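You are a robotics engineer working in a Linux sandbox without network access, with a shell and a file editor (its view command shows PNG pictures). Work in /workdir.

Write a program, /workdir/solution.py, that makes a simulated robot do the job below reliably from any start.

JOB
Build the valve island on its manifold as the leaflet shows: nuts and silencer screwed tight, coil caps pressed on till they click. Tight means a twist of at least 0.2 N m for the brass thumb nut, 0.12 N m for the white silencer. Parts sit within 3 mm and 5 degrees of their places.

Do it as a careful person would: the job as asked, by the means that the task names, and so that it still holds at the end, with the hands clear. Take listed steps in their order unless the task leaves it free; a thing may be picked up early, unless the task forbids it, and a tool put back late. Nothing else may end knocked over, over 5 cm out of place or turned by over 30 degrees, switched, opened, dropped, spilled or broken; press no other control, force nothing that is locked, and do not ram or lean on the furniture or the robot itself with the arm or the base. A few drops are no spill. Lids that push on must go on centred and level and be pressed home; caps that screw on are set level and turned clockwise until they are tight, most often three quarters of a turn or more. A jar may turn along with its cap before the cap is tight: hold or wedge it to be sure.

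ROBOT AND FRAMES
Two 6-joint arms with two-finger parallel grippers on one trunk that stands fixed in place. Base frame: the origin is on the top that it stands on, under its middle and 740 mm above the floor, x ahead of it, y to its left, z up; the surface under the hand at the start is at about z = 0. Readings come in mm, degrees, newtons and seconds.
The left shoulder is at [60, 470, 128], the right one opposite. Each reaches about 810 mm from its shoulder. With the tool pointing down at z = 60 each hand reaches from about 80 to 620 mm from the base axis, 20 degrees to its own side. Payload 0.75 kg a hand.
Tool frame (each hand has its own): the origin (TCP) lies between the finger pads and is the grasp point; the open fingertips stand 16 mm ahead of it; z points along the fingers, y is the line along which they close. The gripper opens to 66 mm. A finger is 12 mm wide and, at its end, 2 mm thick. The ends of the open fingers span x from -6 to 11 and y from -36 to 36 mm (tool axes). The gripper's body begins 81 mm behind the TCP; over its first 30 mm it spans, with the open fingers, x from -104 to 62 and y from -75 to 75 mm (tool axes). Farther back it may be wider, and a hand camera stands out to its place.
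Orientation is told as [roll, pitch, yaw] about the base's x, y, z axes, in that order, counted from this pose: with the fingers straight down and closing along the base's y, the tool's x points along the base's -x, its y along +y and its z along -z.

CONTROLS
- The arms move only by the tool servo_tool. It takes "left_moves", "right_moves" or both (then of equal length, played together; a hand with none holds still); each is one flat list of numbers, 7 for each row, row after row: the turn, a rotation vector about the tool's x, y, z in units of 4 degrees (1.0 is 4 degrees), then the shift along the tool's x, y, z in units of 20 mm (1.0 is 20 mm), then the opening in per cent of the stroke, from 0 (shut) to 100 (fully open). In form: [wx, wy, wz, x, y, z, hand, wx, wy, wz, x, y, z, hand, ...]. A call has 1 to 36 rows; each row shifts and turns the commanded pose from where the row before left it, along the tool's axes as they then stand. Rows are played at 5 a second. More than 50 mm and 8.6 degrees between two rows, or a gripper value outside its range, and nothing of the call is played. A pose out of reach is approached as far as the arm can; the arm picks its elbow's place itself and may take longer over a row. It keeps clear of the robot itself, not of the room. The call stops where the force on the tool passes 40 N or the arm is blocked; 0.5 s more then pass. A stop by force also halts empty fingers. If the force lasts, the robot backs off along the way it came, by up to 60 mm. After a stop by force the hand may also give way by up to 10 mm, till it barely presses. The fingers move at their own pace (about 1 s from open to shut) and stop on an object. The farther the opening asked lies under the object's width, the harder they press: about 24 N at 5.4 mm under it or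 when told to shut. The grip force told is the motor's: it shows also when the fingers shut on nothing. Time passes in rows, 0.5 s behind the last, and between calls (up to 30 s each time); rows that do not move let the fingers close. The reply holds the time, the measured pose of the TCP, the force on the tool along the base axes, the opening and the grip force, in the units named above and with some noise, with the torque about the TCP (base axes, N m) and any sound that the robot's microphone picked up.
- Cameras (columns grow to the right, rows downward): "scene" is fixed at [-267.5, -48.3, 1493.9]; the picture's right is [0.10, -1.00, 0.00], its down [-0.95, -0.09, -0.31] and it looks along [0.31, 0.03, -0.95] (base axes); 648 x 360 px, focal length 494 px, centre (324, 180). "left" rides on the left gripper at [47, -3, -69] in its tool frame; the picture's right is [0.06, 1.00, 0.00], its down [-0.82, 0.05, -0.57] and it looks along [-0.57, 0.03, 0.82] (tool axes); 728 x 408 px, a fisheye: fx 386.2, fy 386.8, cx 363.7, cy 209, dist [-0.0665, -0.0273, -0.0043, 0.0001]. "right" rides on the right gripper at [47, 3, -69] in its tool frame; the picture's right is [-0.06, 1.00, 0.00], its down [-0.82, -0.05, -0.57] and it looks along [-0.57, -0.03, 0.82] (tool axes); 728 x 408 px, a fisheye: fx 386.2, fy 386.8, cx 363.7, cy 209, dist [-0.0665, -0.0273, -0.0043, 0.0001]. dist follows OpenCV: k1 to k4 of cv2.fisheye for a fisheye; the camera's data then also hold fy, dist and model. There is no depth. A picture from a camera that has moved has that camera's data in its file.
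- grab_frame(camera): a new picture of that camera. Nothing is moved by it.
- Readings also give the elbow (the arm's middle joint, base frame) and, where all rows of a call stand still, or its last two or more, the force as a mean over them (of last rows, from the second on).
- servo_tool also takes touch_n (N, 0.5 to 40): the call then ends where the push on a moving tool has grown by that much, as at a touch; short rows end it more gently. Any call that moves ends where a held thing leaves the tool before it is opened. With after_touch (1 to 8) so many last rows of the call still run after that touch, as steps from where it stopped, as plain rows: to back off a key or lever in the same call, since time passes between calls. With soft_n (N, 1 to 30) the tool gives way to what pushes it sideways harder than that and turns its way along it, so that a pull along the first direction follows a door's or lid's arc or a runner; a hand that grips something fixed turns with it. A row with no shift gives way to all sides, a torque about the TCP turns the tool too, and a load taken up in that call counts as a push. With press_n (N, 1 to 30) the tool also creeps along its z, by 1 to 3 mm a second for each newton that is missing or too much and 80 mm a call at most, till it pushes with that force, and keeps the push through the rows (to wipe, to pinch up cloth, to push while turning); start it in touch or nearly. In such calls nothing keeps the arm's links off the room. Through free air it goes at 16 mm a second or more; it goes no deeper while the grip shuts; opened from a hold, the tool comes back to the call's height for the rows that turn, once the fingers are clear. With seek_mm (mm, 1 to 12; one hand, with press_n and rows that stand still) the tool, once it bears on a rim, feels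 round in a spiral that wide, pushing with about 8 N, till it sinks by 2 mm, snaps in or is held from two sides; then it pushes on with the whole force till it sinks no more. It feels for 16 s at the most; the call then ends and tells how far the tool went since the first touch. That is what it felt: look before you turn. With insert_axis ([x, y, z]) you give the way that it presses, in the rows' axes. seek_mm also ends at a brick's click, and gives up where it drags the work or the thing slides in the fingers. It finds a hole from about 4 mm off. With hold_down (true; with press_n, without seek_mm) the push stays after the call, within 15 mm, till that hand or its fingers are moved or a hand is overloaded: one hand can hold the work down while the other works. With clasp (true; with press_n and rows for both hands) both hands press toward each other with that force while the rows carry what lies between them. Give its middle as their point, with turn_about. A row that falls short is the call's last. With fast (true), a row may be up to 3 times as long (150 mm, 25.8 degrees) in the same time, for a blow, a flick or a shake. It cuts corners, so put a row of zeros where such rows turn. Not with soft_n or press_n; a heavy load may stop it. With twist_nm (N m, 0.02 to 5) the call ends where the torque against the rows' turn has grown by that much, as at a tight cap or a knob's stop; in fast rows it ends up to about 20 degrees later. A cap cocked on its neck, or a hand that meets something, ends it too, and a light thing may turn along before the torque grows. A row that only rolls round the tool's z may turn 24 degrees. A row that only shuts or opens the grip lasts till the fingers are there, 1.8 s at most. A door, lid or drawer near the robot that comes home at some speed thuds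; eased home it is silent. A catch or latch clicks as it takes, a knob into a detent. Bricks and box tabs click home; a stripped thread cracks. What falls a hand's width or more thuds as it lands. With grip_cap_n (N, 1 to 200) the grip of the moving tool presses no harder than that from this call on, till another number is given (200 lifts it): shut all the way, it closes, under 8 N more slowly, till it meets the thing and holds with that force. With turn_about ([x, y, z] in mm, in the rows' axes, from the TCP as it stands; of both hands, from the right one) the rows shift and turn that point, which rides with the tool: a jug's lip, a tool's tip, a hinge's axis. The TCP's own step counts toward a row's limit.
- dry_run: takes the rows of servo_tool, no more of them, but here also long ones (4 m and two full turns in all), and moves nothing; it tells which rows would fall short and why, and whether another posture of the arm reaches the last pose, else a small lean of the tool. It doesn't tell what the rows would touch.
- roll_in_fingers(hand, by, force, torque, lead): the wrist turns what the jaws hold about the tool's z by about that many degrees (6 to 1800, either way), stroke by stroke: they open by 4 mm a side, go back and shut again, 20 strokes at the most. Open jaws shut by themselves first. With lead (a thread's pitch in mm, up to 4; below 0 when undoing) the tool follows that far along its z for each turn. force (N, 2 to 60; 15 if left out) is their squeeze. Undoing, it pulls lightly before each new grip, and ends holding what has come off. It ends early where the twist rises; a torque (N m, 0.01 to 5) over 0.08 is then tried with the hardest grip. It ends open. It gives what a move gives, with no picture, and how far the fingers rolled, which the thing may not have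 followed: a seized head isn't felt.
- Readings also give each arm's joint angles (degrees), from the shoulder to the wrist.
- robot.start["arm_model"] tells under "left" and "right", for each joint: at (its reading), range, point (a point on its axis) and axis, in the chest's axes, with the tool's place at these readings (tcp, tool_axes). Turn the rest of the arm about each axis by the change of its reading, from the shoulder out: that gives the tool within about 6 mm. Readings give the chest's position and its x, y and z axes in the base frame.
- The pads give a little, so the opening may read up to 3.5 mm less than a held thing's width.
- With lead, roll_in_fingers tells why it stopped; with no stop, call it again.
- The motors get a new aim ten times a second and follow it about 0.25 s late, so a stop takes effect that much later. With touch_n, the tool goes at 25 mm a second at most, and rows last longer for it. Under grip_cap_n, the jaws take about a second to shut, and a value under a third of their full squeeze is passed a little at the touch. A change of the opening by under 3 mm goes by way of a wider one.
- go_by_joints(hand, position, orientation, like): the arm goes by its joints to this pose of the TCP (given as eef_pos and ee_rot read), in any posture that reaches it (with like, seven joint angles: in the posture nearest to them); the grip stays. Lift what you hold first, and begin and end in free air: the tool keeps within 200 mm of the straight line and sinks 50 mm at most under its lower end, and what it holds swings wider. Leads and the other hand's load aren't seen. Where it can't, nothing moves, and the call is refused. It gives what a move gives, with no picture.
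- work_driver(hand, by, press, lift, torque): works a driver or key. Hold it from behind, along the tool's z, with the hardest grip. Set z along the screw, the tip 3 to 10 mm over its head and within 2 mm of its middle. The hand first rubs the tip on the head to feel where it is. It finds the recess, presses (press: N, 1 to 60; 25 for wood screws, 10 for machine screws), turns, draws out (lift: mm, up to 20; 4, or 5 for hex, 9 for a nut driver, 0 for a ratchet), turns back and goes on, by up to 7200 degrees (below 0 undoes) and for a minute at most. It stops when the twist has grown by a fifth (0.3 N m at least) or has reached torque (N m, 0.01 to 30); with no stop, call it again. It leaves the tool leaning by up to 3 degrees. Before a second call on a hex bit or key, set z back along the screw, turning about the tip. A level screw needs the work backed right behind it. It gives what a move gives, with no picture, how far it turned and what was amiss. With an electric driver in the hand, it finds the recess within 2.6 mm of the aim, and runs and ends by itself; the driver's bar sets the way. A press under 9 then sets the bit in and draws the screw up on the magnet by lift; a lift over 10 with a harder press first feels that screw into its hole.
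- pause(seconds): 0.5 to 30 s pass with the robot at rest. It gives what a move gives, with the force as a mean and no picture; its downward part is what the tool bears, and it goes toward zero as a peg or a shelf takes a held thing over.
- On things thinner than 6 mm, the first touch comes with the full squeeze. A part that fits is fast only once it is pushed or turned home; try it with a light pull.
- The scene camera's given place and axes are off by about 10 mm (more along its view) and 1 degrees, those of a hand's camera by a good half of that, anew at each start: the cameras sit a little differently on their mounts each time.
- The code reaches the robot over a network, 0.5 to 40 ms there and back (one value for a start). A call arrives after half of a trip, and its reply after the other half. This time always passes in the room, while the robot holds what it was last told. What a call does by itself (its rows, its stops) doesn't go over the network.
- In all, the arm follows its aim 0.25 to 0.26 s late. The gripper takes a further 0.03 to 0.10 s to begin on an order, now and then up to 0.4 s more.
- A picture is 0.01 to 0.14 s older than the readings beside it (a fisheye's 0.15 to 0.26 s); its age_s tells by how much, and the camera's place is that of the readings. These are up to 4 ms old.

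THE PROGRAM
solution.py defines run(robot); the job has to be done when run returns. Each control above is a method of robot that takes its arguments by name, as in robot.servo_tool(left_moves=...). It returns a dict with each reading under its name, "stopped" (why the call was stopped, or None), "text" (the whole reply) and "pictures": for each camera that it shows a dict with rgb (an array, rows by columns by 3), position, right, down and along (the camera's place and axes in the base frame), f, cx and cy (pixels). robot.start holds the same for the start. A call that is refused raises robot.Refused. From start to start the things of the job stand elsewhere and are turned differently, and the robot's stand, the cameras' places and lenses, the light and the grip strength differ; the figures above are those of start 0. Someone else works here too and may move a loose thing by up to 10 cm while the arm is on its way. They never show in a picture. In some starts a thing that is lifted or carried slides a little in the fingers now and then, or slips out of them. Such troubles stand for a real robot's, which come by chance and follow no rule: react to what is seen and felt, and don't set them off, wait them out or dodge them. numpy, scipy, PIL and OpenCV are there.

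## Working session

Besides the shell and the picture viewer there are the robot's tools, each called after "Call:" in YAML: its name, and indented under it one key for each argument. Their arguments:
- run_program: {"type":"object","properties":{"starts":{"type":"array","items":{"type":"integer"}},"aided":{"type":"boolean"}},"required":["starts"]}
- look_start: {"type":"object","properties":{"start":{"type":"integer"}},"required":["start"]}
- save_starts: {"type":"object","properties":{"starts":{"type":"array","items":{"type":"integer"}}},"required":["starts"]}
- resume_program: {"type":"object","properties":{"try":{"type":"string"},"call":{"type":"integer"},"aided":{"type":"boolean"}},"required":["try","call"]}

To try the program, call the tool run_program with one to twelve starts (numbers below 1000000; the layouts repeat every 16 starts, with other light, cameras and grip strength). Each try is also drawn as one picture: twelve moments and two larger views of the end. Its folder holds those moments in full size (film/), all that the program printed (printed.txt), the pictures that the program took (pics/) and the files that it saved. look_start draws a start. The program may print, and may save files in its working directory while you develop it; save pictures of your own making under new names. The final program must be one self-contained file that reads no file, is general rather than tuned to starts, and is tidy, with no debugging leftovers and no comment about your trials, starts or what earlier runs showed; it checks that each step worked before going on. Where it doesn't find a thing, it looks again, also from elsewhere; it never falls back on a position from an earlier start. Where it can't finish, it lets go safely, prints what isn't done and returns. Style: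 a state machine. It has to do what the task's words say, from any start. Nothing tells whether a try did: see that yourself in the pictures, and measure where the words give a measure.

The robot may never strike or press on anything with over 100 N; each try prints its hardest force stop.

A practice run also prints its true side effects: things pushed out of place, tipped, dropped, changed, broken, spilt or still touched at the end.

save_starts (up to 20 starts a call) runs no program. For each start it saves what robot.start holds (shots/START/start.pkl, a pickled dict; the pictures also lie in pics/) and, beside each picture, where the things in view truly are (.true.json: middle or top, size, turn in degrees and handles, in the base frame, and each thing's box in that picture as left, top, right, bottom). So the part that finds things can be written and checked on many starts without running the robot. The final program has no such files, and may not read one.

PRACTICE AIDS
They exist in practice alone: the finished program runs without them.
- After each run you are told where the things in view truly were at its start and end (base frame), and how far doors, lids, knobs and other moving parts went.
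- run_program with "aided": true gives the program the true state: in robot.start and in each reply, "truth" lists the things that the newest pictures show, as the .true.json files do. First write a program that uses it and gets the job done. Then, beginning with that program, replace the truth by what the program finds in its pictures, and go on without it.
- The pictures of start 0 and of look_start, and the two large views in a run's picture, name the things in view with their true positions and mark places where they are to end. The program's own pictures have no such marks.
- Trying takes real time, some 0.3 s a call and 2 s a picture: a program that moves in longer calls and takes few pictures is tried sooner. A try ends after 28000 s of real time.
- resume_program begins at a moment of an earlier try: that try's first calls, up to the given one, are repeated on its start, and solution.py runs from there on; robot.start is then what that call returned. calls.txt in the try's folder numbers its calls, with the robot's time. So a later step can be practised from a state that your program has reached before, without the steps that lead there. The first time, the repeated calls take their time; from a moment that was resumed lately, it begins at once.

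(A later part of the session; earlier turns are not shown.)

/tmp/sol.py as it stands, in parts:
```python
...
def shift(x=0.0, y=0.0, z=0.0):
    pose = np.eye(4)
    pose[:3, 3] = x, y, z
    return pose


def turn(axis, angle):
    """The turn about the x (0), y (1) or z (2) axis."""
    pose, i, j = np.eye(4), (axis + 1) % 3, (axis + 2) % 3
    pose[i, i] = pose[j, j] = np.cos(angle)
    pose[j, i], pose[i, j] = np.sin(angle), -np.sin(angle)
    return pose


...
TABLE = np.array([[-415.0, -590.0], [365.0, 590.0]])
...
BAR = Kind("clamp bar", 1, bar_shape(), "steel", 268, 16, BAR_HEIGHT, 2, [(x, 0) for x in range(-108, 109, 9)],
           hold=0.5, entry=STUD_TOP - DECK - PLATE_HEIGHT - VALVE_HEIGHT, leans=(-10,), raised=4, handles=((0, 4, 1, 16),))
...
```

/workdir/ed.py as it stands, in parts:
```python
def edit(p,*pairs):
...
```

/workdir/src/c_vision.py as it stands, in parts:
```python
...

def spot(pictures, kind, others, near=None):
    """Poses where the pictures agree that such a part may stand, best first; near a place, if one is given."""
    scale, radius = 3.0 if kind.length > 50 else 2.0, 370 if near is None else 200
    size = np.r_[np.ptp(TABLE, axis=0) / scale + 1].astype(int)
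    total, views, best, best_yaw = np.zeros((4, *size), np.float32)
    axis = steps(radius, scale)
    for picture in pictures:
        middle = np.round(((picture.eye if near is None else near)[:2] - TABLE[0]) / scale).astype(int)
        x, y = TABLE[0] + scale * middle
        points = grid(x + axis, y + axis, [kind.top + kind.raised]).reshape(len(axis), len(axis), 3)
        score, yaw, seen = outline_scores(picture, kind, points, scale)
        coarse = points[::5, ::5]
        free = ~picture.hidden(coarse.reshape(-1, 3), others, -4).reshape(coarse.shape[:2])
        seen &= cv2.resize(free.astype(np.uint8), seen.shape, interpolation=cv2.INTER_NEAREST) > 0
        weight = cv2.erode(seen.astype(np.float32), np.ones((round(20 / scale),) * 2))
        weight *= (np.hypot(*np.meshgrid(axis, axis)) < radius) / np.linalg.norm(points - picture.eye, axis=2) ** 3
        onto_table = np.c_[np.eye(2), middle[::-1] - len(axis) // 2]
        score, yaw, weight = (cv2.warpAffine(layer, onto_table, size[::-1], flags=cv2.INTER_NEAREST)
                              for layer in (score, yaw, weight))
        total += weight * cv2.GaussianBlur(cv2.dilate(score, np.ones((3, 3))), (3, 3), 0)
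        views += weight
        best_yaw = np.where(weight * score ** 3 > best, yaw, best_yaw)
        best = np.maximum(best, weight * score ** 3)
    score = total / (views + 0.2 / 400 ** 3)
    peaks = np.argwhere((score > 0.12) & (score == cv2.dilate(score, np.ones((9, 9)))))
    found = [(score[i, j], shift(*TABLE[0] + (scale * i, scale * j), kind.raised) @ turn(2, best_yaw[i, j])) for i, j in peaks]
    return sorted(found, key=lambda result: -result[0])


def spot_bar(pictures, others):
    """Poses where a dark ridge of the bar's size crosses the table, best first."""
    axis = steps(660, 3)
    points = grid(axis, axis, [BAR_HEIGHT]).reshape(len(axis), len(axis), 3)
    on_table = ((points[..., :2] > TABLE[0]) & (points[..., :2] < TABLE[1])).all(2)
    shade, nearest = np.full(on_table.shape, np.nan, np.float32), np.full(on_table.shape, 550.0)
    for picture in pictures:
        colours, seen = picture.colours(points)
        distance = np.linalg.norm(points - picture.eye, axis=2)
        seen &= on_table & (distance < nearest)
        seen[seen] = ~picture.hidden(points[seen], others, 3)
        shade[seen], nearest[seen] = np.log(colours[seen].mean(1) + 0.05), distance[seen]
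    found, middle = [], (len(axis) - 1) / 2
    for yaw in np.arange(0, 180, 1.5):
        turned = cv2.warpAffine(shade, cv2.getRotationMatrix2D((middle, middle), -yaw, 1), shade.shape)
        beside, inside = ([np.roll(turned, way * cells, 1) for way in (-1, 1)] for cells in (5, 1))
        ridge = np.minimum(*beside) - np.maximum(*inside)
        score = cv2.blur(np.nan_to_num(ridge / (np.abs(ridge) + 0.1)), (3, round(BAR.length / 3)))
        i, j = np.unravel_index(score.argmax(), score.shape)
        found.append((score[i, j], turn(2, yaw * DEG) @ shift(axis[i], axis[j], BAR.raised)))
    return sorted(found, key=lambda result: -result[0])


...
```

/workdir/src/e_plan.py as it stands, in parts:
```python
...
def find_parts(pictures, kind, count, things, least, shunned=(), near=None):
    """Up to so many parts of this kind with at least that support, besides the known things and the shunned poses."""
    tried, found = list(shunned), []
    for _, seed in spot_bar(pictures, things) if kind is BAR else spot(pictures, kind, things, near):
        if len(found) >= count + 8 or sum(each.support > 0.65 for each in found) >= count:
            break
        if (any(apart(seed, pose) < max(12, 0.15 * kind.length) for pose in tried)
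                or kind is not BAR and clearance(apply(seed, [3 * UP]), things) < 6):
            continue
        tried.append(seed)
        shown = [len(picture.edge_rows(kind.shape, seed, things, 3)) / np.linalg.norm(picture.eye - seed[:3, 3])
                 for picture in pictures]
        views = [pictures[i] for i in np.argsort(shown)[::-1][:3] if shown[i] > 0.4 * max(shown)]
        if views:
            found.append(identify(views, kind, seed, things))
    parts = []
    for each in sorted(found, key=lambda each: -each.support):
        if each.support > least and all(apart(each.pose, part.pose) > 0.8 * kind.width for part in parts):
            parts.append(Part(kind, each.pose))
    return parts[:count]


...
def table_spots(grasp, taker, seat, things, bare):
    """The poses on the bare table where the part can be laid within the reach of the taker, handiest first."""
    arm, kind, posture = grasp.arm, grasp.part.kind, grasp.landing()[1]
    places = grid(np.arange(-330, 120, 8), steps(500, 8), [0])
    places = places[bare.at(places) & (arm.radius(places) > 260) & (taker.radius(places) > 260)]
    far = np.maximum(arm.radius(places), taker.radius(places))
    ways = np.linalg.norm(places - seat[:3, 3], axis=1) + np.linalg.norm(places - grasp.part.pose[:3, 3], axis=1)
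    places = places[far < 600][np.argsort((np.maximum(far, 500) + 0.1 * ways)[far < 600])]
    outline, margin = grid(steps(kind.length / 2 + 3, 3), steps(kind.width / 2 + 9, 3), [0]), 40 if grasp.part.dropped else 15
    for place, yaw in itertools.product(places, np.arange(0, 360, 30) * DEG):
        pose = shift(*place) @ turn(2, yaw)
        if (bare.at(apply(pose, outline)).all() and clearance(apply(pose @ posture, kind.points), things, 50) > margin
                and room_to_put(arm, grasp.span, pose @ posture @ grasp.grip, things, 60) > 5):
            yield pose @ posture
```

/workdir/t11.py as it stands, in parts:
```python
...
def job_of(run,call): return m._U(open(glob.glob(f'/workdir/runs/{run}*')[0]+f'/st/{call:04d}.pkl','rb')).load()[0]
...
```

```bash
cd /workdir && sed -n 290,545p src/f_job.py; cat x_drop.py; cat devtail.py; cat build.py
```

```text
        self.grip = self.grasp.grip @ inverse(from_vector(off))
        if not self.holds():
            raise Trouble(f"the fingers missed the {kind.name}")
        part.tried.clear()
        if self.grasp.drags:
            return self.drag
        arm.lift(25)
        return self.mount if self.spot is None else self.put_down

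    def see_held(self, picture):
        """Finds how the part sits in the fingers, where it may have slid or tipped."""
        if not self.holds():
            raise Trouble(f"the {self.part.kind.name} has left the fingers")
        kind, tool = self.part.kind, picture.pose @ inverse(self.arm.calibration.mount)
        views, pose, pads = [(picture, kind.shape)], tool @ inverse(self.grip), tool @ shift(4, 0, 12)
        tipped = [pads @ turn(1, angle * DEG) @ inverse(pads) @ pose for angle in steps(10, 2 if kind is BAR else 5)]
        starts = scan(views, tipped, grid(steps(7, 0.7), [0], steps(7, 0.7)) @ tool[:3, :3].T, 2.5, every=3)
        fits = [fit(views, start, spread(0.6, 1.5), reaches=(6, 4, 3, 2, 2)) for start in (pose, starts[0][1], starts[1][1])]
        found = max(fits, key=lambda each: each.support + 0.06 * (each is fits[0]))
        self.grip = inverse(found.pose) @ tool
        return found

    def see_island(self, picture, others):
        island = Group([(MANIFOLD, np.eye(4))] + [(part.kind.shape, part.pose) for part in self.parts if part.mounted])
        return fit([(picture, island)], np.eye(4), spread(0.1, (0.6, 0.6, 0.3)), others, reaches=(5, 4, 3, 2, 2))

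    def let_go(self):
        arm = self.arm
        self.part.pose, self.grip = standing(arm.pose @ inverse(self.grip)), None
        arm.play([arm.relaxed()])
        arm.grip(arm.width + 9)

    def back_off(self):
        self.arm.lift(self.grasp.depth + 12)

    def drag(self):
        """Lifts the bar's end a little and draws it to where the middle is free."""
        for pose, height in ((standing(self.part.pose), 6), (self.spot, 6), (self.spot, 0)):
            self.arm.glide(shift(z=height) @ pose @ self.grip, 4)
        self.let_go()
        self.back_off()
        return self.search

    def put_down(self):
        arm = self.arm
        self.travel(shift(z=25) @ self.spot @ self.grip)
        self.see_held(arm.look())
        arm.glide(shift(z=-1.5) @ self.spot @ self.grip, 4)
        self.let_go()
        self.part.pose[2, 3] = self.spot[2, 3]
        self.back_off()
        return self.search if self.part.dropped else self.choose

    def aim_at_seat(self):
        """Looks at the held part and the island; returns the tool's pose that puts the part on its seat."""
        picture = self.arm.look()
        held = self.see_held(picture)
        return self.see_island(picture, [(self.part.kind.shape, held.pose)]).pose @ self.seat @ self.grip

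    def lower(self, goal):
        """Lowers the held part to the goal in stages, till it bears on something."""
        arm = self.arm
        for height in [*np.arange(arm.meant[2, 3] - goal[2, 3] - 7, 0, -8), -2]:
            arm.glide(shift(z=height) @ goal, 3.6)
            if arm.pose[2, 3] - goal[2, 3] - height > 3.5:
                return

    def mount(self):
        """Lowers the held part onto its seat, and feels for the way in where it meets a rim."""
        arm, part, kind = self.arm, self.part, self.part.kind
        self.seat = best_seat(arm, kind, self.grip, self.steps[0][1], self.things(part))[1]
        self.travel(shift(z=kind.entry + 15) @ self.seat @ self.grip)
        arm.sounds = ""

        def stuck():
            return arm.pose[2, 3] - goal[2, 3] > kind.short + 2.5

        for _ in range(3):
            goal = self.aim_at_seat()
            arm.land(shift(z=kind.entry + 2.5) @ goal, 0.7)
            self.lower(goal)
            if stuck():
                goal = self.aim_at_seat()
            if stuck() and apart(arm.pose, goal) < 3 and arm.seek() and stuck():
                self.lower(shift(*(arm.pose - goal)[:2, 3]) @ goal)
            if not stuck():
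                break
            arm.lift(goal[2, 3] + kind.entry + 12 - arm.meant[2, 3])
        else:
            raise Trouble(f"the {kind.name} does not go on")
        part.fast = kind is CAP and self.push_home(12)
        self.let_go()
        if kind.twist:
            return self.screw
        self.back_off()
        return self.check

    def push_home(self, force):
        """Pushes down step by step, up to that force; tells whether the cap has clicked."""
        arm = self.arm
        for _ in range(6):
            if "snap" not in arm.sounds and arm.push < force:
                arm.glide(shift(z=-4) @ arm.meant, 2)
        return "snap" in arm.sounds

    def take_for_turning(self, angle):
        """Takes the round part on its seat anew, upright and with the last joint at this angle."""
        arm, kind = self.arm, self.part.kind
        pose = turning_pose(arm, kind, shift(z=2) @ self.seat) @ turn(2, angle) @ shift(x=-1.5)
        arm.grip(kind.width + 12)
        if np.linalg.norm((arm.meant - pose)[:3, 3]) > 4 or tilt(arm.meant @ DOWN) > 2 * DEG:
            arm.glide(shift(z=4) @ pose @ turn(2, arm.goal[5] - angle), 3)
        arm.roll_to(angle)
        if apart(arm.pose, pose) > 1.5 or abs(arm.pose[2, 3] - pose[2, 3]) > 2.2:
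            arm.land(pose, 1.3, tries=2)
        arm.grip(0, grip_cap_n=kind.squeeze)
        if abs(arm.width - kind.width) > 4:
            raise Trouble(f"the fingers missed the {kind.name}")

    def screw(self):
        """Turns the part down stroke by stroke, till the twist rises."""
        self.effort += 2
        try:
            for _ in range(14):
                self.take_for_turning(-145 * DEG)
                self.arm.roll_to(125 * DEG, step=12 * DEG, twist_nm=0.1)
                if self.arm.twist > 0.14:
                    break
        except Seated:
            pass
        return self.tighten

    def tighten(self):
        """Turns on by small steps, till the wrist feels well over the twist that makes the part tight."""
        arm, kind, twist = self.arm, self.part.kind, 0.0
        ample = 1.25 * kind.twist + 0.07
        for _ in range(3):
            self.take_for_turning(np.clip(arm.goal[5], -145 * DEG, 90 * DEG))
            start, last = arm.pose, arm.goal[5] + 50 * DEG
            while twist < ample and arm.goal[5] < last and apart(arm.pose, start) < 4.5:
                arm.roll_to(arm.goal[5] + 3.5 * DEG)
                twist = max(twist, arm.twist)
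            if not 0.14 < twist < ample:
                break
        arm.grip(kind.width + 12)
        if twist < kind.twist + 0.05:
            return self.screw
        self.part.fast = True
        self.back_off()
        return self.check

    def press(self):
        """Pushes on a cap's top with the shut fingers."""
        arm = self.arm
        top = shift(*self.seat[:3, 3] + CAP.top * UP - arm.meant[:3, 3]) @ arm.meant @ shift(*-TIPS)
        arm.glide(shift(z=14) @ top)
        arm.grip(0, grip_cap_n=200)
        arm.land(shift(z=8) @ top, 1.0)
        arm.glide(shift(z=-3) @ top, 2)
        self.part.fast = self.push_home(18) or arm.push > 15
        arm.lift(22)
        arm.grip(CAP.width + 8)
        return self.check

    def see_seated(self, pictures):
        """The part's pose on the island if the pictures show it over its seat, else None."""
        kind, seat, others = self.part.kind, self.seat, self.things(self.part)
        for picture in pictures:
            island, views = self.see_island(picture, [(kind.shape, seat)]).pose, [(picture, kind.shape)]
            start = scan(views, [island @ seat], grid(steps(3, 0.75), steps(3, 0.75), steps(8, 0.75)), 2, others)[0][1]
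            fits = [fit(views, pose, spread(1, 1), others) for pose in (island @ seat, start)]
            found = max(fits, key=lambda each: each.support + 0.05 * (each is fits[0]))
            off = to_vector(inverse(island @ seat) @ found.pose)
            if (found.support > 0.45 and np.hypot(*off[3:5]) < 2.4 and np.linalg.norm(off[:3]) < 4 * DEG
                    and (abs(off[5]) < 2.4 or (kind.twist or kind is CAP) and not self.part.fast)):
                return inverse(island) @ found.pose
        return None

    def check(self):
        """Looks whether the part sits on its seat, in doubt also from other sides."""
        part, kind, seat = self.part, self.part.kind, self.seat
        pose, yaw = self.see_seated([self.arm.look()]), heading(self.arm.meant @ DOWN)
        for swings in ((0, 30, -30), (70, -70, 45, -45)):
            if pose is None:
                pose = self.see_seated(self.look_at(apply(seat, kind.top * UP), 170, yaw + np.array(swings) * DEG))
        if pose is None and not part.fast:
            print(f"The {kind.name} does not sit on its seat.")
            return self.search
        if not part.fast and (kind.twist or kind is CAP):
            part.pose = pose
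            self.travel(shift(z=30) @ turning_pose(self.arm, kind, seat), kind.width + 12, floor=0)
            return self.screw if kind.twist else self.press
        part.pose, part.mounted = seat if pose is None else shift(*pose[:2, 3], seat[2, 3]) @ turn(2, heading(pose)), True
        self.steps.pop(0)
        self.part, self.seat, self.effort = None, None, 0
        return self.choose

    # -- when something has gone wrong

    def search(self):
        """Looks from three sides round the place where the part was last."""
        part, place, self.seat = self.part, self.part.pose[:3, 3], None
        self.use(min(self.arms, key=lambda arm: arm.radius(place)))
        line = np.arctan2(*(place - self.arm.shoulder)[1::-1])
        pictures = self.look_across(part.pose) if part.kind is BAR else []
        for swing, pitch, distance in ((-85, 0, 220), (85, 0, 220), (40, 25, 290), (-30, 25, 290)):
            pictures += self.look_at(place, distance, line + swing * DEG * np.array([1, 0.6, 0.3]), pitch + np.array([0, -15, 15, -30]), 0)
        self.parts.remove(part)
        found = identify(pictures, part.kind, part.pose, self.things())
        again = [Part(part.kind, found.pose)] if found.support > 0.55 else find_parts(
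            pictures, part.kind, 1, self.things(), 0.55, near=place)
        if not again or len(part.tried) > 4:
            self.shunned[part.kind].append(part.pose)
            self.part, self.effort = None, self.effort + 5
            return self.survey
        part.pose, part.confirmed = again[0].pose, True
        self.parts.append(part)
        return self.choose

    def recover(self):
        """Frees the hand after a trouble, and takes up the work from what can be seen."""
        arm, part = self.arm, self.part
        if self.holds():
            arm.lift(part.kind.entry + 15 if self.seat is not None else 10)
            spot = self.relay_spot(self.grasp)
            self.spot, self.seat = part.pose if spot is None else spot, None
            return self.put_down
        if self.grip is not None:
            last, self.grip = arm.pose @ inverse(self.grip), None
            part.pose = level(last) if self.seat is not None and apart(last, self.seat) < 5 else shift(z=-last[2, 3]) @ level(last)
        arm.grip(max(arm.width + 8, arm.opening))
        with suppress(FellShort):
            arm.lift(np.clip(200 - arm.pose[2, 3], 0, 40))
        if not self.calibrated:
            self.effort += 15
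            return self.calibrate
        if part is None:
            return self.survey
        return self.check if self.seat is not None and apart(part.pose, self.seat) < 5 else self.search

    def finish(self):
        """Lets go of what is still held, parks the arms and tells what is left."""
        try:
            if self.holds():
                self.recover()()
            self.travel(self.view_pose(self.arm, PARK))
        except (Trouble, self.robot.Refused) as trouble:
            print(f"Trouble: {trouble}")
        print("Not done: " + ", ".join(kind.name for kind, _ in self.steps) if self.steps else "The valve island is built.")


def run(robot):
    job = Job(robot)
    job.run(job.calibrate)
# dev: injected drops. DROPS = {start: {step index: [seconds after the grip, ...]}}
DROPS = eval(OPT.get('drops', '{}')).get(int(_os.getcwd().split('start')[-1]) if 'start' in _os.getcwd() else 0, {})
JOB = []; DUE = [None]; HELD = [False]
_ji = Job.__init__
def _j(s, robot): _ji(s, robot); JOB[:] = [s]
Job.__init__ = _j
ALL = leaflet_steps()
def step_index(job): return next(i for i, (k, T) in enumerate(ALL) if job.steps and k is job.steps[0][0] and np.abs(T - job.steps[0][1])[:2, 3].max() < 1)
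_sv = Arm.servo
def _servo(a, moves, **o):
    job = JOB[0]; held = job.grip is not None and a.opening == 0 and not job.grasp.drags
    if held and not HELD[0] and job.steps:
        L = DROPS.get(step_index(job), [])
        DUE[0] = L.pop(0) if L and tilt(job.part.pose) < .1 and (L[0] not in ('hover', 'low', 'near') or job.spot is None) else None
        if isinstance(DUE[0], (int, float)): DUE[0] += a.reply['t']
    HELD[0] = held; due = DUE[0]; k = None
    if held and due is not None and 'press_n' not in o:
        top = job.steps[0][1]; over = job.seat is not None and apart(a.pose, job.seat @ job.grip) < 10
        if due == 'hover': k = 1 if over else None
        elif due == 'low': k = len(moves) - 2 if over else None
        elif due == 'near': k = max(0, len(moves) - 6) if job.seat is not None else None
        elif a.reply['t'] + .2 * len(moves) + .5 > due: k = int(np.clip((due - a.reply['t']) / .2, 0, len(moves) - 1))
    if k is None: return _sv(a, moves, **o)
    DUE[0] = None; z = [np.zeros(6)]; key = a.side + '_moves'; mv = list(moves) + z * 3
    rows = a.rows(mv[:k], 0)[key] + a.rows(mv[k:k + 2], a.width + 7)[key] + a.rows(mv[k + 2:k + 3] + z * 2, 0)[key]
    r = dict(a.read(a.robot.servo_tool(**{key: rows[:36 * 7]}))); LOG('DROP', due, job.part.kind.name, xyh(a.pose @ inverse(job.grip)))
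    r['stopped'] = 'injected: the held thing left the tool'; job.part.injected = True; return r
Arm.servo = _servo
if OPT.get('collect') and DROPS:
    _search = Job.search
    def search(job):
        if not getattr(job.part, 'injected', False): return _search(job)
        part = job.part; part.injected = False; shots = []; look = Arm.look; old = part.pose
        def rec(a):
            p = look(a); shots.append((a.data, p.pose, a.calibration.mount, a.width, p.grey)); return p
        Arm.look = rec
        try: nxt = _search(job)
        finally: Arm.look = look
        truth = job.robot.grab_frame(camera='scene').get('truth')
        with open(f'drop{REC[0].n:04d}.pkl', 'wb') as h:
            _pk.dump(dict(kind=part.kind.name, pose=old, shots=shots, truth=truth, base=job.arm.calibration.base, fixed=[(next(k for k, v in globals().items() if v is s), T) for s, T in job.fixed.items()],
                          parts=[(p.kind.name, p.pose, p.mounted) for p in job.parts if p is not part]), h)
        job.effort = 0
        if part in job.parts and DROPS.get(step_index(job)) and part.pose[2, 3] < 20: return job.choose
        job.bare.bare &= np.linalg.norm(job.bare.points[..., :2] - old[:2, 3], axis=2) > 80; job.bare.add = lambda p: None
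        if part in job.parts: job.parts.remove(part)
        job.steps.pop(0); job.part = None; part.kind.count -= 1
        return job.choose
    Job.search = search


# ================= DEV =================
import pickle as _pk, os as _os, json as _js, time as _tm, sys as _sys, traceback as _tb
np.set_printoptions(precision=2, suppress=True, linewidth=200)
class Rec:
    def __init__(s, robot, n=0):
        s.r, s.n, s.start, s.Refused = robot, n, robot.start, robot.Refused
        s.f = open('log.pks', 'wb'); s.t = open('trace.txt', 'w', buffering=1); s.t0 = _tm.time(); s.dump('start', {}, robot.start)
    def dump(s, name, kw, r):
        r = dict(r); r['pictures'] = {k: {a: b for a, b in v.items() if a != 'rgb'} for k, v in (r.get('pictures') or {}).items()}
        _pk.dump((s.n, name, kw, r, ARMS()), s.f); s.f.flush()
    def __getattr__(s, name):
        if name.startswith('__'): raise AttributeError(name)
        def call(**kw):
            t = _tm.time()
            try: r = getattr(s.r, name)(**kw)
            except s.Refused as e:
                s.n += 1; s.dump(name, kw, {'refused': str(e)}); LOG('REFUSED', name, e); raise
            s.n += 1; s.dump(name, kw, r)
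            h = kw.get('hand') or kw.get('camera') or ('left' if 'left_moves' in kw else 'right')
            o = {k: (len(v) // 7 if k.endswith('moves') else v) for k, v in kw.items() if k not in ('hand', 'camera', 'position', 'orientation', 'like', 'insert_axis')}
            a = ARM.get(h); x = ''
            if h + '_eef_pos' in r and a:
                T = a.calibration.tool(joints_for(h, tool_reading(r, h))); x = f"{T[:3, 3].round(1)} e{(T - a.meant)[:3, 3].round(1)} w{r[h + '_width']} g{r[h + '_grasp_force']} F{r[h + '_force']} T{-tool_reading(r, h)[:3, 2] @ r[h + '_ft_torque']:.2f} t{r['t']}"
            extra = [l for l in r['text'].split('\n') if l and not l.startswith(('t:', 'left_', 'right_', 'chest', 'truth', 'left joints', 'right joints'))] if name != 'grab_frame' else ''
            s.t.write(f"  #{s.n} {name[:5]} {h[0]} {' '.join(f'{k[-7:]}={v}' for k, v in o.items())} {x} {extra or ''} [{_tm.time() - t:.1f}]\n")
            return r
        return call
ARM, REC = {}, []
def ARMS(): return {h: dict(aim=a.aim.copy(), goal=a.goal.copy(), ways=a.ways.copy(), sag=a.sag.copy(), opening=a.opening) for h, a in ARM.items() if hasattr(a, 'aim_known')}
def LOG(*a):
    if REC: REC[0].t.write(' '.join(map(str, a)) + '\n')
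def dv(T):
    v = to_vector(T); v[:3] /= DEG; return v
def xyh(T): return np.r_[T[:3, 3], heading(T) / DEG]
_init = Arm.__init__
def _ai(s, robot, side): _init(s, robot, side); ARM[side] = s
Arm.__init__ = _ai
class _P(_pk.Pickler):
    def persistent_id(s, o):
        if isinstance(o, Rec): return 'robot'
        if isinstance(o, (Shape, Kind)):
            for k, v in globals().items():
                if v is o: return k
                if isinstance(v, Kind) and v.shape is o: return k + '.shape'
        if isinstance(o, np.ndarray) and o.shape[:2] == (408, 728): return 'None'
        if isinstance(o, type) and globals().get(o.__name__) is o and o.__module__ == __name__: return o.__name__
class _U(_pk.Unpickler):
    def persistent_load(s, k): return REC[0] if k == 'robot' else eval(k)
def draw(p, things=(), s=1.5, others=(), gamma=.75, text=None):
    im = cv2.resize((255 * (p.rgb / 255.) ** gamma).astype(np.uint8), None, fx=s, fy=s, interpolation=cv2.INTER_CUBIC)
    for sh, T, oth in things:
        _, uv, n, t = p.edges(sh, T, oth)
        if not len(uv): continue
        d, w = p.nearest_edges(uv, n, t, 2)
        for u, g in zip(uv, (abs(d) < 1) & (w > 0)): cv2.circle(im, tuple(np.round(((u + .5) * s - .5) * 16).astype(int).tolist()), 10, (0, 255, 0) if g else (255, 0, 0), -1, cv2.LINE_AA, 4)
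    if text: cv2.putText(im, text, (5, 18), 0, .55, (255, 255, 0), 1, cv2.LINE_AA)
    return im
def nameof(sh): return next((k.name for k in KINDS if k.shape is sh), 'manifold' if sh is MANIFOLD else 'group' if isinstance(sh, Group) else 'shape')
_fit = fit; FITS = {}; QUIET = [0]
def fit(views, pose, doubt, others=(), *a, **k):
    f = _fit(views, pose, doubt, others, *a, **k); p, sh = views[0]
    if not QUIET[0] and REC:
        LOG(f"    fit {nameof(sh)} s{f.support:.2f} n{f.points} at {xyh(f.pose)} tilt {tilt(f.pose) / DEG:.1f} d {dv(inverse(pose) @ f.pose)}")
        if FITS.get('p') is not p: FITS.update(p=p, l={}, n=REC[0].n)
        key = nameof(sh), round(f.pose[0, 3] / 15), round(f.pose[1, 3] / 15)
        if key not in FITS['l'] or FITS['l'][key][0] < f.support: FITS['l'][key] = f.support, (sh, f.pose, others)
        FITS['dirty'] = True
    return f
def flush():
    if FITS.get('dirty'):
        _os.makedirs('dbg', exist_ok=True); FITS['dirty'] = False
        cv2.imwrite(f"dbg/{FITS['n']:04d}.jpg", draw(FITS['p'], [v[1] for v in FITS['l'].values()], text=f"#{FITS['n']} " + ' '.join(f'{k[0]} {v[0]:.2f}' for k, v in FITS['l'].items()))[..., ::-1])
_look = Arm.look
def _lk(s): flush(); return _look(s)
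Arm.look = _lk
_fp = find_parts
def find_parts(*a, **k):
    QUIET[0] += 1; t = _tm.process_time()
    try: r = _fp(*a, **k)
    finally: QUIET[0] -= 1
    LOG('  found', a[1].name, *[xyh(p.pose).round() for p in r], f'{_tm.process_time() - t:.1f}s'); return r
_settle = Arm.land
def _st(s, goal, *a, **k):
    r = _settle(s, goal, *a, **k); LOG('    landed', goal[:3, 3], dv(inverse(goal) @ s.pose), 'sag', s.sag / DEG); return r
Arm.land = _st
def wrap(job_class):
    def make(name, f):
        def state(job):
            flush(); _os.makedirs('st', exist_ok=True); r = REC[0]
            with open(f'st/{r.n:04d}.pkl', 'wb') as h: _P(h).dump((job, name))
            k = job.steps[0] if job.steps else None
            LOG(f"== {name} @{r.n} real {_tm.time() - r.t0:.0f} cpu {_tm.process_time():.0f}", k[0].name + str(k[1][:2, 3]) if k else '', 'part', xyh(job.part.pose) if job.part else '')
            if OPT.get('stop') and eval(OPT['stop']): raise SystemExit
            try: return f(job)
            except Exception as e: LOG('!! ', name, repr(e)); raise
        state.__name__ = name; return state
    for name in STATES:
        if hasattr(job_class, name): setattr(job_class, name, make(name, getattr(job_class, name)))
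STATES = 'calibrate survey choose approach pick drag put_down mount screw tighten press check search recover finish'.split()
wrap(Job)
_run = run
def run(robot):
    rec = Rec(robot, OPT.get('call', 0)); REC[:] = [rec]
    try:
        if OPT.get('state'):
            job, name = _U(open(OPT['state'], 'rb')).load()
            for a in job.arms:
                ARM[a.side] = a
            if OPT.get('pre'): exec(OPT['pre'], globals(), dict(job=job))
            job.run(getattr(job, OPT.get('at', name)))
        else:
            job = Job(rec); K = int(_os.getcwd().split('start')[-1])
            if OPT.get('only'): job.steps = [job.steps[i] for i in eval(OPT['only']).get(K, range(20))]
            job.run(job.calibrate)
    except SystemExit: pass
    except Exception: LOG(_tb.format_exc()); print(_tb.format_exc()[-600:])
    flush(); print('real', round(_tm.time() - rec.t0), 'cpu', round(_tm.process_time()), 'calls', rec.n)
"""python3 build.py final | python3 build.py [key=value ...]  (keys: stop, run+call [resume], at, pre, extra)"""
import glob,re,sys
def source():
    out=''
    for f in sorted(glob.glob('/workdir/src/?_*.py')):
        s=open(f).read(); out+=re.sub(r'^from [a-z]_\w+ import \*\n','',s)
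    return out
if __name__=='__main__':
    out=source()
    if sys.argv[1:]!=['final']:
        o=dict(a.split('=',1) for a in sys.argv[1:])
        if 'call' in o: o['call']=int(o['call']); o['state']=f"/workdir/runs/{o['run']}/st/{o['call']:04d}.pkl"; open(o['state'])
        out+=f"\n\nOPT = {o!r}\n"+open('/workdir/devtail.py').read()
        if 'extra' in o: out+='\n'+open(o['extra']).read()
    open('/workdir/solution.py','w').write(out); compile(out,'s','exec'); print(out.count('\n'),'lines')
```

```bash
cd /workdir && cp -r src src_023 && python3 - <<'E'
from ed import edit
edit('c_vision.py',
 ('def spot(pictures, kind, others, near=None):\n    """Poses where the pictures agree that such a part may stand, best first; near a place, if one is given."""',
  'def spot(pictures, kind, height, others, near=None):\n    """Poses at this height where the pictures agree that such a part may stand; near a place, if one is given."""'),
 ('[kind.top + kind.raised]).reshape','[kind.top + height]).reshape'),
 ('''    found = [(score[i, j], shift(*TABLE[0] + (scale * i, scale * j), kind.raised) @ turn(2, best_yaw[i, j])) for i, j in peaks]
    return sorted(found, key=lambda result: -result[0])
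''','''    return [(score[i, j], shift(*TABLE[0] + (scale * i, scale * j), height) @ turn(2, best_yaw[i, j])) for i, j in peaks]
'''),
 ('"""Poses where a dark ridge of the bar\'s size crosses the table, best first."""','"""Poses where a dark ridge of the bar\'s size crosses the table."""'),
 ('''shift(axis[i], axis[j], BAR.raised)))
    return sorted(found, key=lambda result: -result[0])''','''shift(axis[i], axis[j], BAR.raised)))
    return found'''))
edit('e_plan.py',
 ('''    for _, seed in spot_bar(pictures, things) if kind is BAR else spot(pictures, kind, things, near):
''','''    seeds = spot_bar(pictures, things) if kind is BAR else [
        seed for height in {0, kind.raised} for seed in spot(pictures, kind, height, things, near)]
    for _, seed in sorted(seeds, key=lambda seed: -seed[0]):
'''),
 ('''    places = places[far < 600][np.argsort((np.maximum(far, 500) + 0.1 * ways)[far < 600])]
''','''    cramped = np.maximum(150 - np.linalg.norm(places - arm.calibration.base[:3, 3], axis=1), 0)
    places = places[far < 600][np.argsort((np.maximum(far, 500) + 0.1 * ways + cramped)[far < 600])]
'''))
E
sed -i 's/; job.bare.add = lambda p: None//' x_drop.py; cat t20.py | head -40; cat off.py
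```

```text
# offline planning test on the survey pictures of starts 0..11
import os,sys,time,pickle
import off, fake
from fake import *
def make(s):
    m=load(); os.makedirs(f'/tmp/f{s}',exist_ok=True); os.chdir(f'/tmp/f{s}')
    st=pickle.load(open(f"/workdir/shots/{s}/start.pkl",'rb')); f=Fake(m,st); r=m.Rec(f); m.REC[:]=[r]; job=m.Job(r)
    for a in job.arms:
        o=off.C[s,a.side]; a.calibration.seen_mount=o.seen_mount; a.calibration.adopt(o.values); a.aim_known=True
    P,M,truth=off.survey(s)
    job.fixed={m.ROBOT:job.arms[0].calibration.base,m.MANIFOLD:np.eye(4),m.LEAFLET:m.find_leaflet(P)}
    cache=f'/workdir/v/parts{s}.pkl'
    if not os.path.exists(cache):
        for p in P: job.bare.add(p)
        for least in (.55,.42):
            for kind in filter(job.missing,m.KINDS): job.parts+=m.find_parts(P,kind,job.missing(kind),job.things(),least)
        pickle.dump(([(p.kind.name,p.pose) for p in job.parts],job.bare.bare),open(cache,'wb'))
    L,job.bare.bare=pickle.load(open(cache,'rb')); job.parts=[m.Part(next(k for k in m.KINDS if k.name==n),T) for n,T in L]
    job.fixed[m.BAR_REST]=m.find_bar_rest(P); job.calibrated=True; job.rounds=1
    f.held=lambda: job.grasp.span if job.part and job.arm.opening==0 else 0
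    class Pic:
        def __init__(s,a): s.pose=a.pose@a.calibration.mount
    m.Arm.look=lambda a:Pic(a); m.Arm.twist=property(lambda a:.4); m.Arm.sounds=property(lambda a:'snap',lambda a,v:None); m.BareTable.add=lambda *a:None
    m.fit=lambda views,pose,*a,**k:m.Fit(pose,np.eye(6),.9,100); m.scan=lambda views,poses,*a,**k:[(1,p) for p in poses]*2
    m.examine=m.identify=lambda p,kind,pose,*a,**k:m.Fit(pose,np.eye(6),.9,100)
    def admits(a,pose,opening):
        return m.clearance(m.apply(pose,m.hand_points(50)),[(m.ROBOT,a.calibration.base)])>8
    m.Arm.admits=admits
    def skip(job):
        m.LOG('!! SKIP',job.steps[0][0].name); k,seat=job.steps.pop(0); job.effort=0
        c=[p for p in job.parts if p.kind is k and not p.mounted]
        if c: job.parts.remove(c[0])
        job.parts.append(m.Part(k,seat,True)); job.grip=None; return job.choose
    m.Job.survey=m.Job.recover=skip
    for a in job.arms: job.use(a); job.travel(job.view_pose(a,m.PARK))
    return m,job
if __name__=='__main__':
  for s in map(int,sys.argv[1:]):
    m,job=make(s); t=time.time(); n=len(job.parts); m.print=lambda *a:None
    if os.environ.get('ONLY'): job.steps=[job.steps[i] for i in eval(os.environ['ONLY'])]
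from dev import *
from e_plan import *
C=pickle.load(open('/workdir/v/cal.pkl','rb'))
def survey(s):
    L=pickle.load(open(f'/workdir/runs/006_start{s}/log.pkl','rb')); M=L[0]['M']; P=[]
    for h in SHOULDERS:
        Q=[C[s,h].picture(e['pic'],66) for e in pics(f'006_start{s}','survey',h)]
        G=grid(np.arange(-400,130,20),np.arange(-560,561,20),[0.]); grey=np.median(np.concatenate([c[k]*150 for c,k in (p.colours(G) for p in Q)]),0)
        for p in Q: p.grey=grey
        P+=Q
    return P,M,L[0]['truth']
def top(p,c,z,w,h,s):
    v,u=np.mgrid[:h,:w]; X=np.stack([c[0]-(v-h/2)/s,c[1]-(u-w/2)/s,np.full(u.shape,z)],-1); uv=p.project(X).astype(np.float32)
    im=cv2.remap(p.rgb,uv[...,0],uv[...,1],cv2.INTER_CUBIC); return (255*(im/255.)**.8).astype(np.uint8)
```

```bash
cd /workdir && python3 build.py >/dev/null && ONLY="[0,1,2,3,4,5]" timeout 300 python3 t20.py 10 2>&1 | tail -12; sed -n 40,60p t20.py; cat > t33.py <<'E'
import sys; from t11 import *
job=job_of('023_start26',int(sys.argv[1]))
E
cat t11.py
```

```text
10 20 MMMrMMM sim 209 cpu 12
    if os.environ.get('ONLY'): job.steps=[job.steps[i] for i in eval(os.environ['ONLY'])]
    job.run(job.choose); out=''
    for l in open('trace.txt'):
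        if l.startswith(('== mo','== pu','== se','== dr')): out+={'mo':'M','pu':'r','se':'S','dr':'D'}[l[3:5]]
        if l.startswith('!!'): out+='<'+l[3:60].strip()+'>'
    print(s,n,out,'sim',round(m.REC[0].r.t),'cpu',round(time.time()-t),flush=True)
from logs import *
from dev import *
from c_vision import *
import fake,re
m=fake.load(); m.REC[:]=[None]
def job_of(run,call): return m._U(open(glob.glob(f'/workdir/runs/{run}*')[0]+f'/st/{call:04d}.pkl','rb')).load()[0]
def views(run,call,what):
    """pictures of a run with the best fitted pose of that kind, from the trace"""
    job=job_of(run,call); S=shots(run); out={}; n=0
    for l in open(glob.glob(f'/workdir/runs/{run}*')[0]+'/trace.txt'):
        if l.startswith('  #'): n=int(l.split()[0][1:])
        x=re.match(r'\s+fit '+what+r' s([\d.]+) n\d+ at \[([^]]*)\] tilt ([\d.]+)',l)
        if x and n in S and n>=call:
            v=list(map(float,x[2].split())); s=float(x[1])-.05*float(x[3])
            if n not in out or out[n][0]<s:
                h,d,w=S[n]; cal=next(a for a in job.arms if a.side==h).calibration
                out[n]=s,cal.picture(d,w),shift(*v[:3])@turn(2,v[3]*DEG)
    return out
def crop(p,sh,T,c=(0,0,8),s=4,r=150):
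    im=draw(p,[(sh,T)] if sh else [],s); u=(p.project(apply(T,c))*s).astype(int); y=np.clip(u[1]-r,0,408*s-2*r); x=np.clip(u[0]-r,0,728*s-2*r); return im[y:y+2*r,x:x+2*r]
if __name__=='__main__':
    V=views('014_start1',69,'brass nut'); print({k:round(v[0],2) for k,v in V.items()})
    save('a',tile([crop(p,None,T,s=3,r=180) for s,p,T in V.values()][:8],4))
```

```bash
cd /workdir
python3 build.py extra=x_drop.py collect=1 drops="{24:{0:[1.5,4],1:[3],2:[2,4],3:[2.5],4:[2,3],5:[1.5,3],6:[2.5,4],7:[3.5,2],8:[2,4],9:[2,3],10:[3.5,1.5],11:[2,3],12:[1.5,3],13:[2.5,4],14:[3.5,2],15:[4,2],16:[1.5,3],17:[2.5,4],18:[3.5,2],19:[4,2]},26:{9:['hover'],10:['near'],11:['near'],13:['hover'],14:['near'],15:[5],16:['hover'],17:['near'],18:[4],19:[6]},39:{2:['hover'],3:['near'],4:['hover'],5:['near'],6:[5],7:[6],8:['near'],9:[4,5],10:[6,3],11:[5,3],12:[3,5],13:[4,6],14:[5,3],15:[6,4],16:[3,5],17:[4,6],18:[5,3],19:[6,4]}}"
```

```text
2072 lines
```

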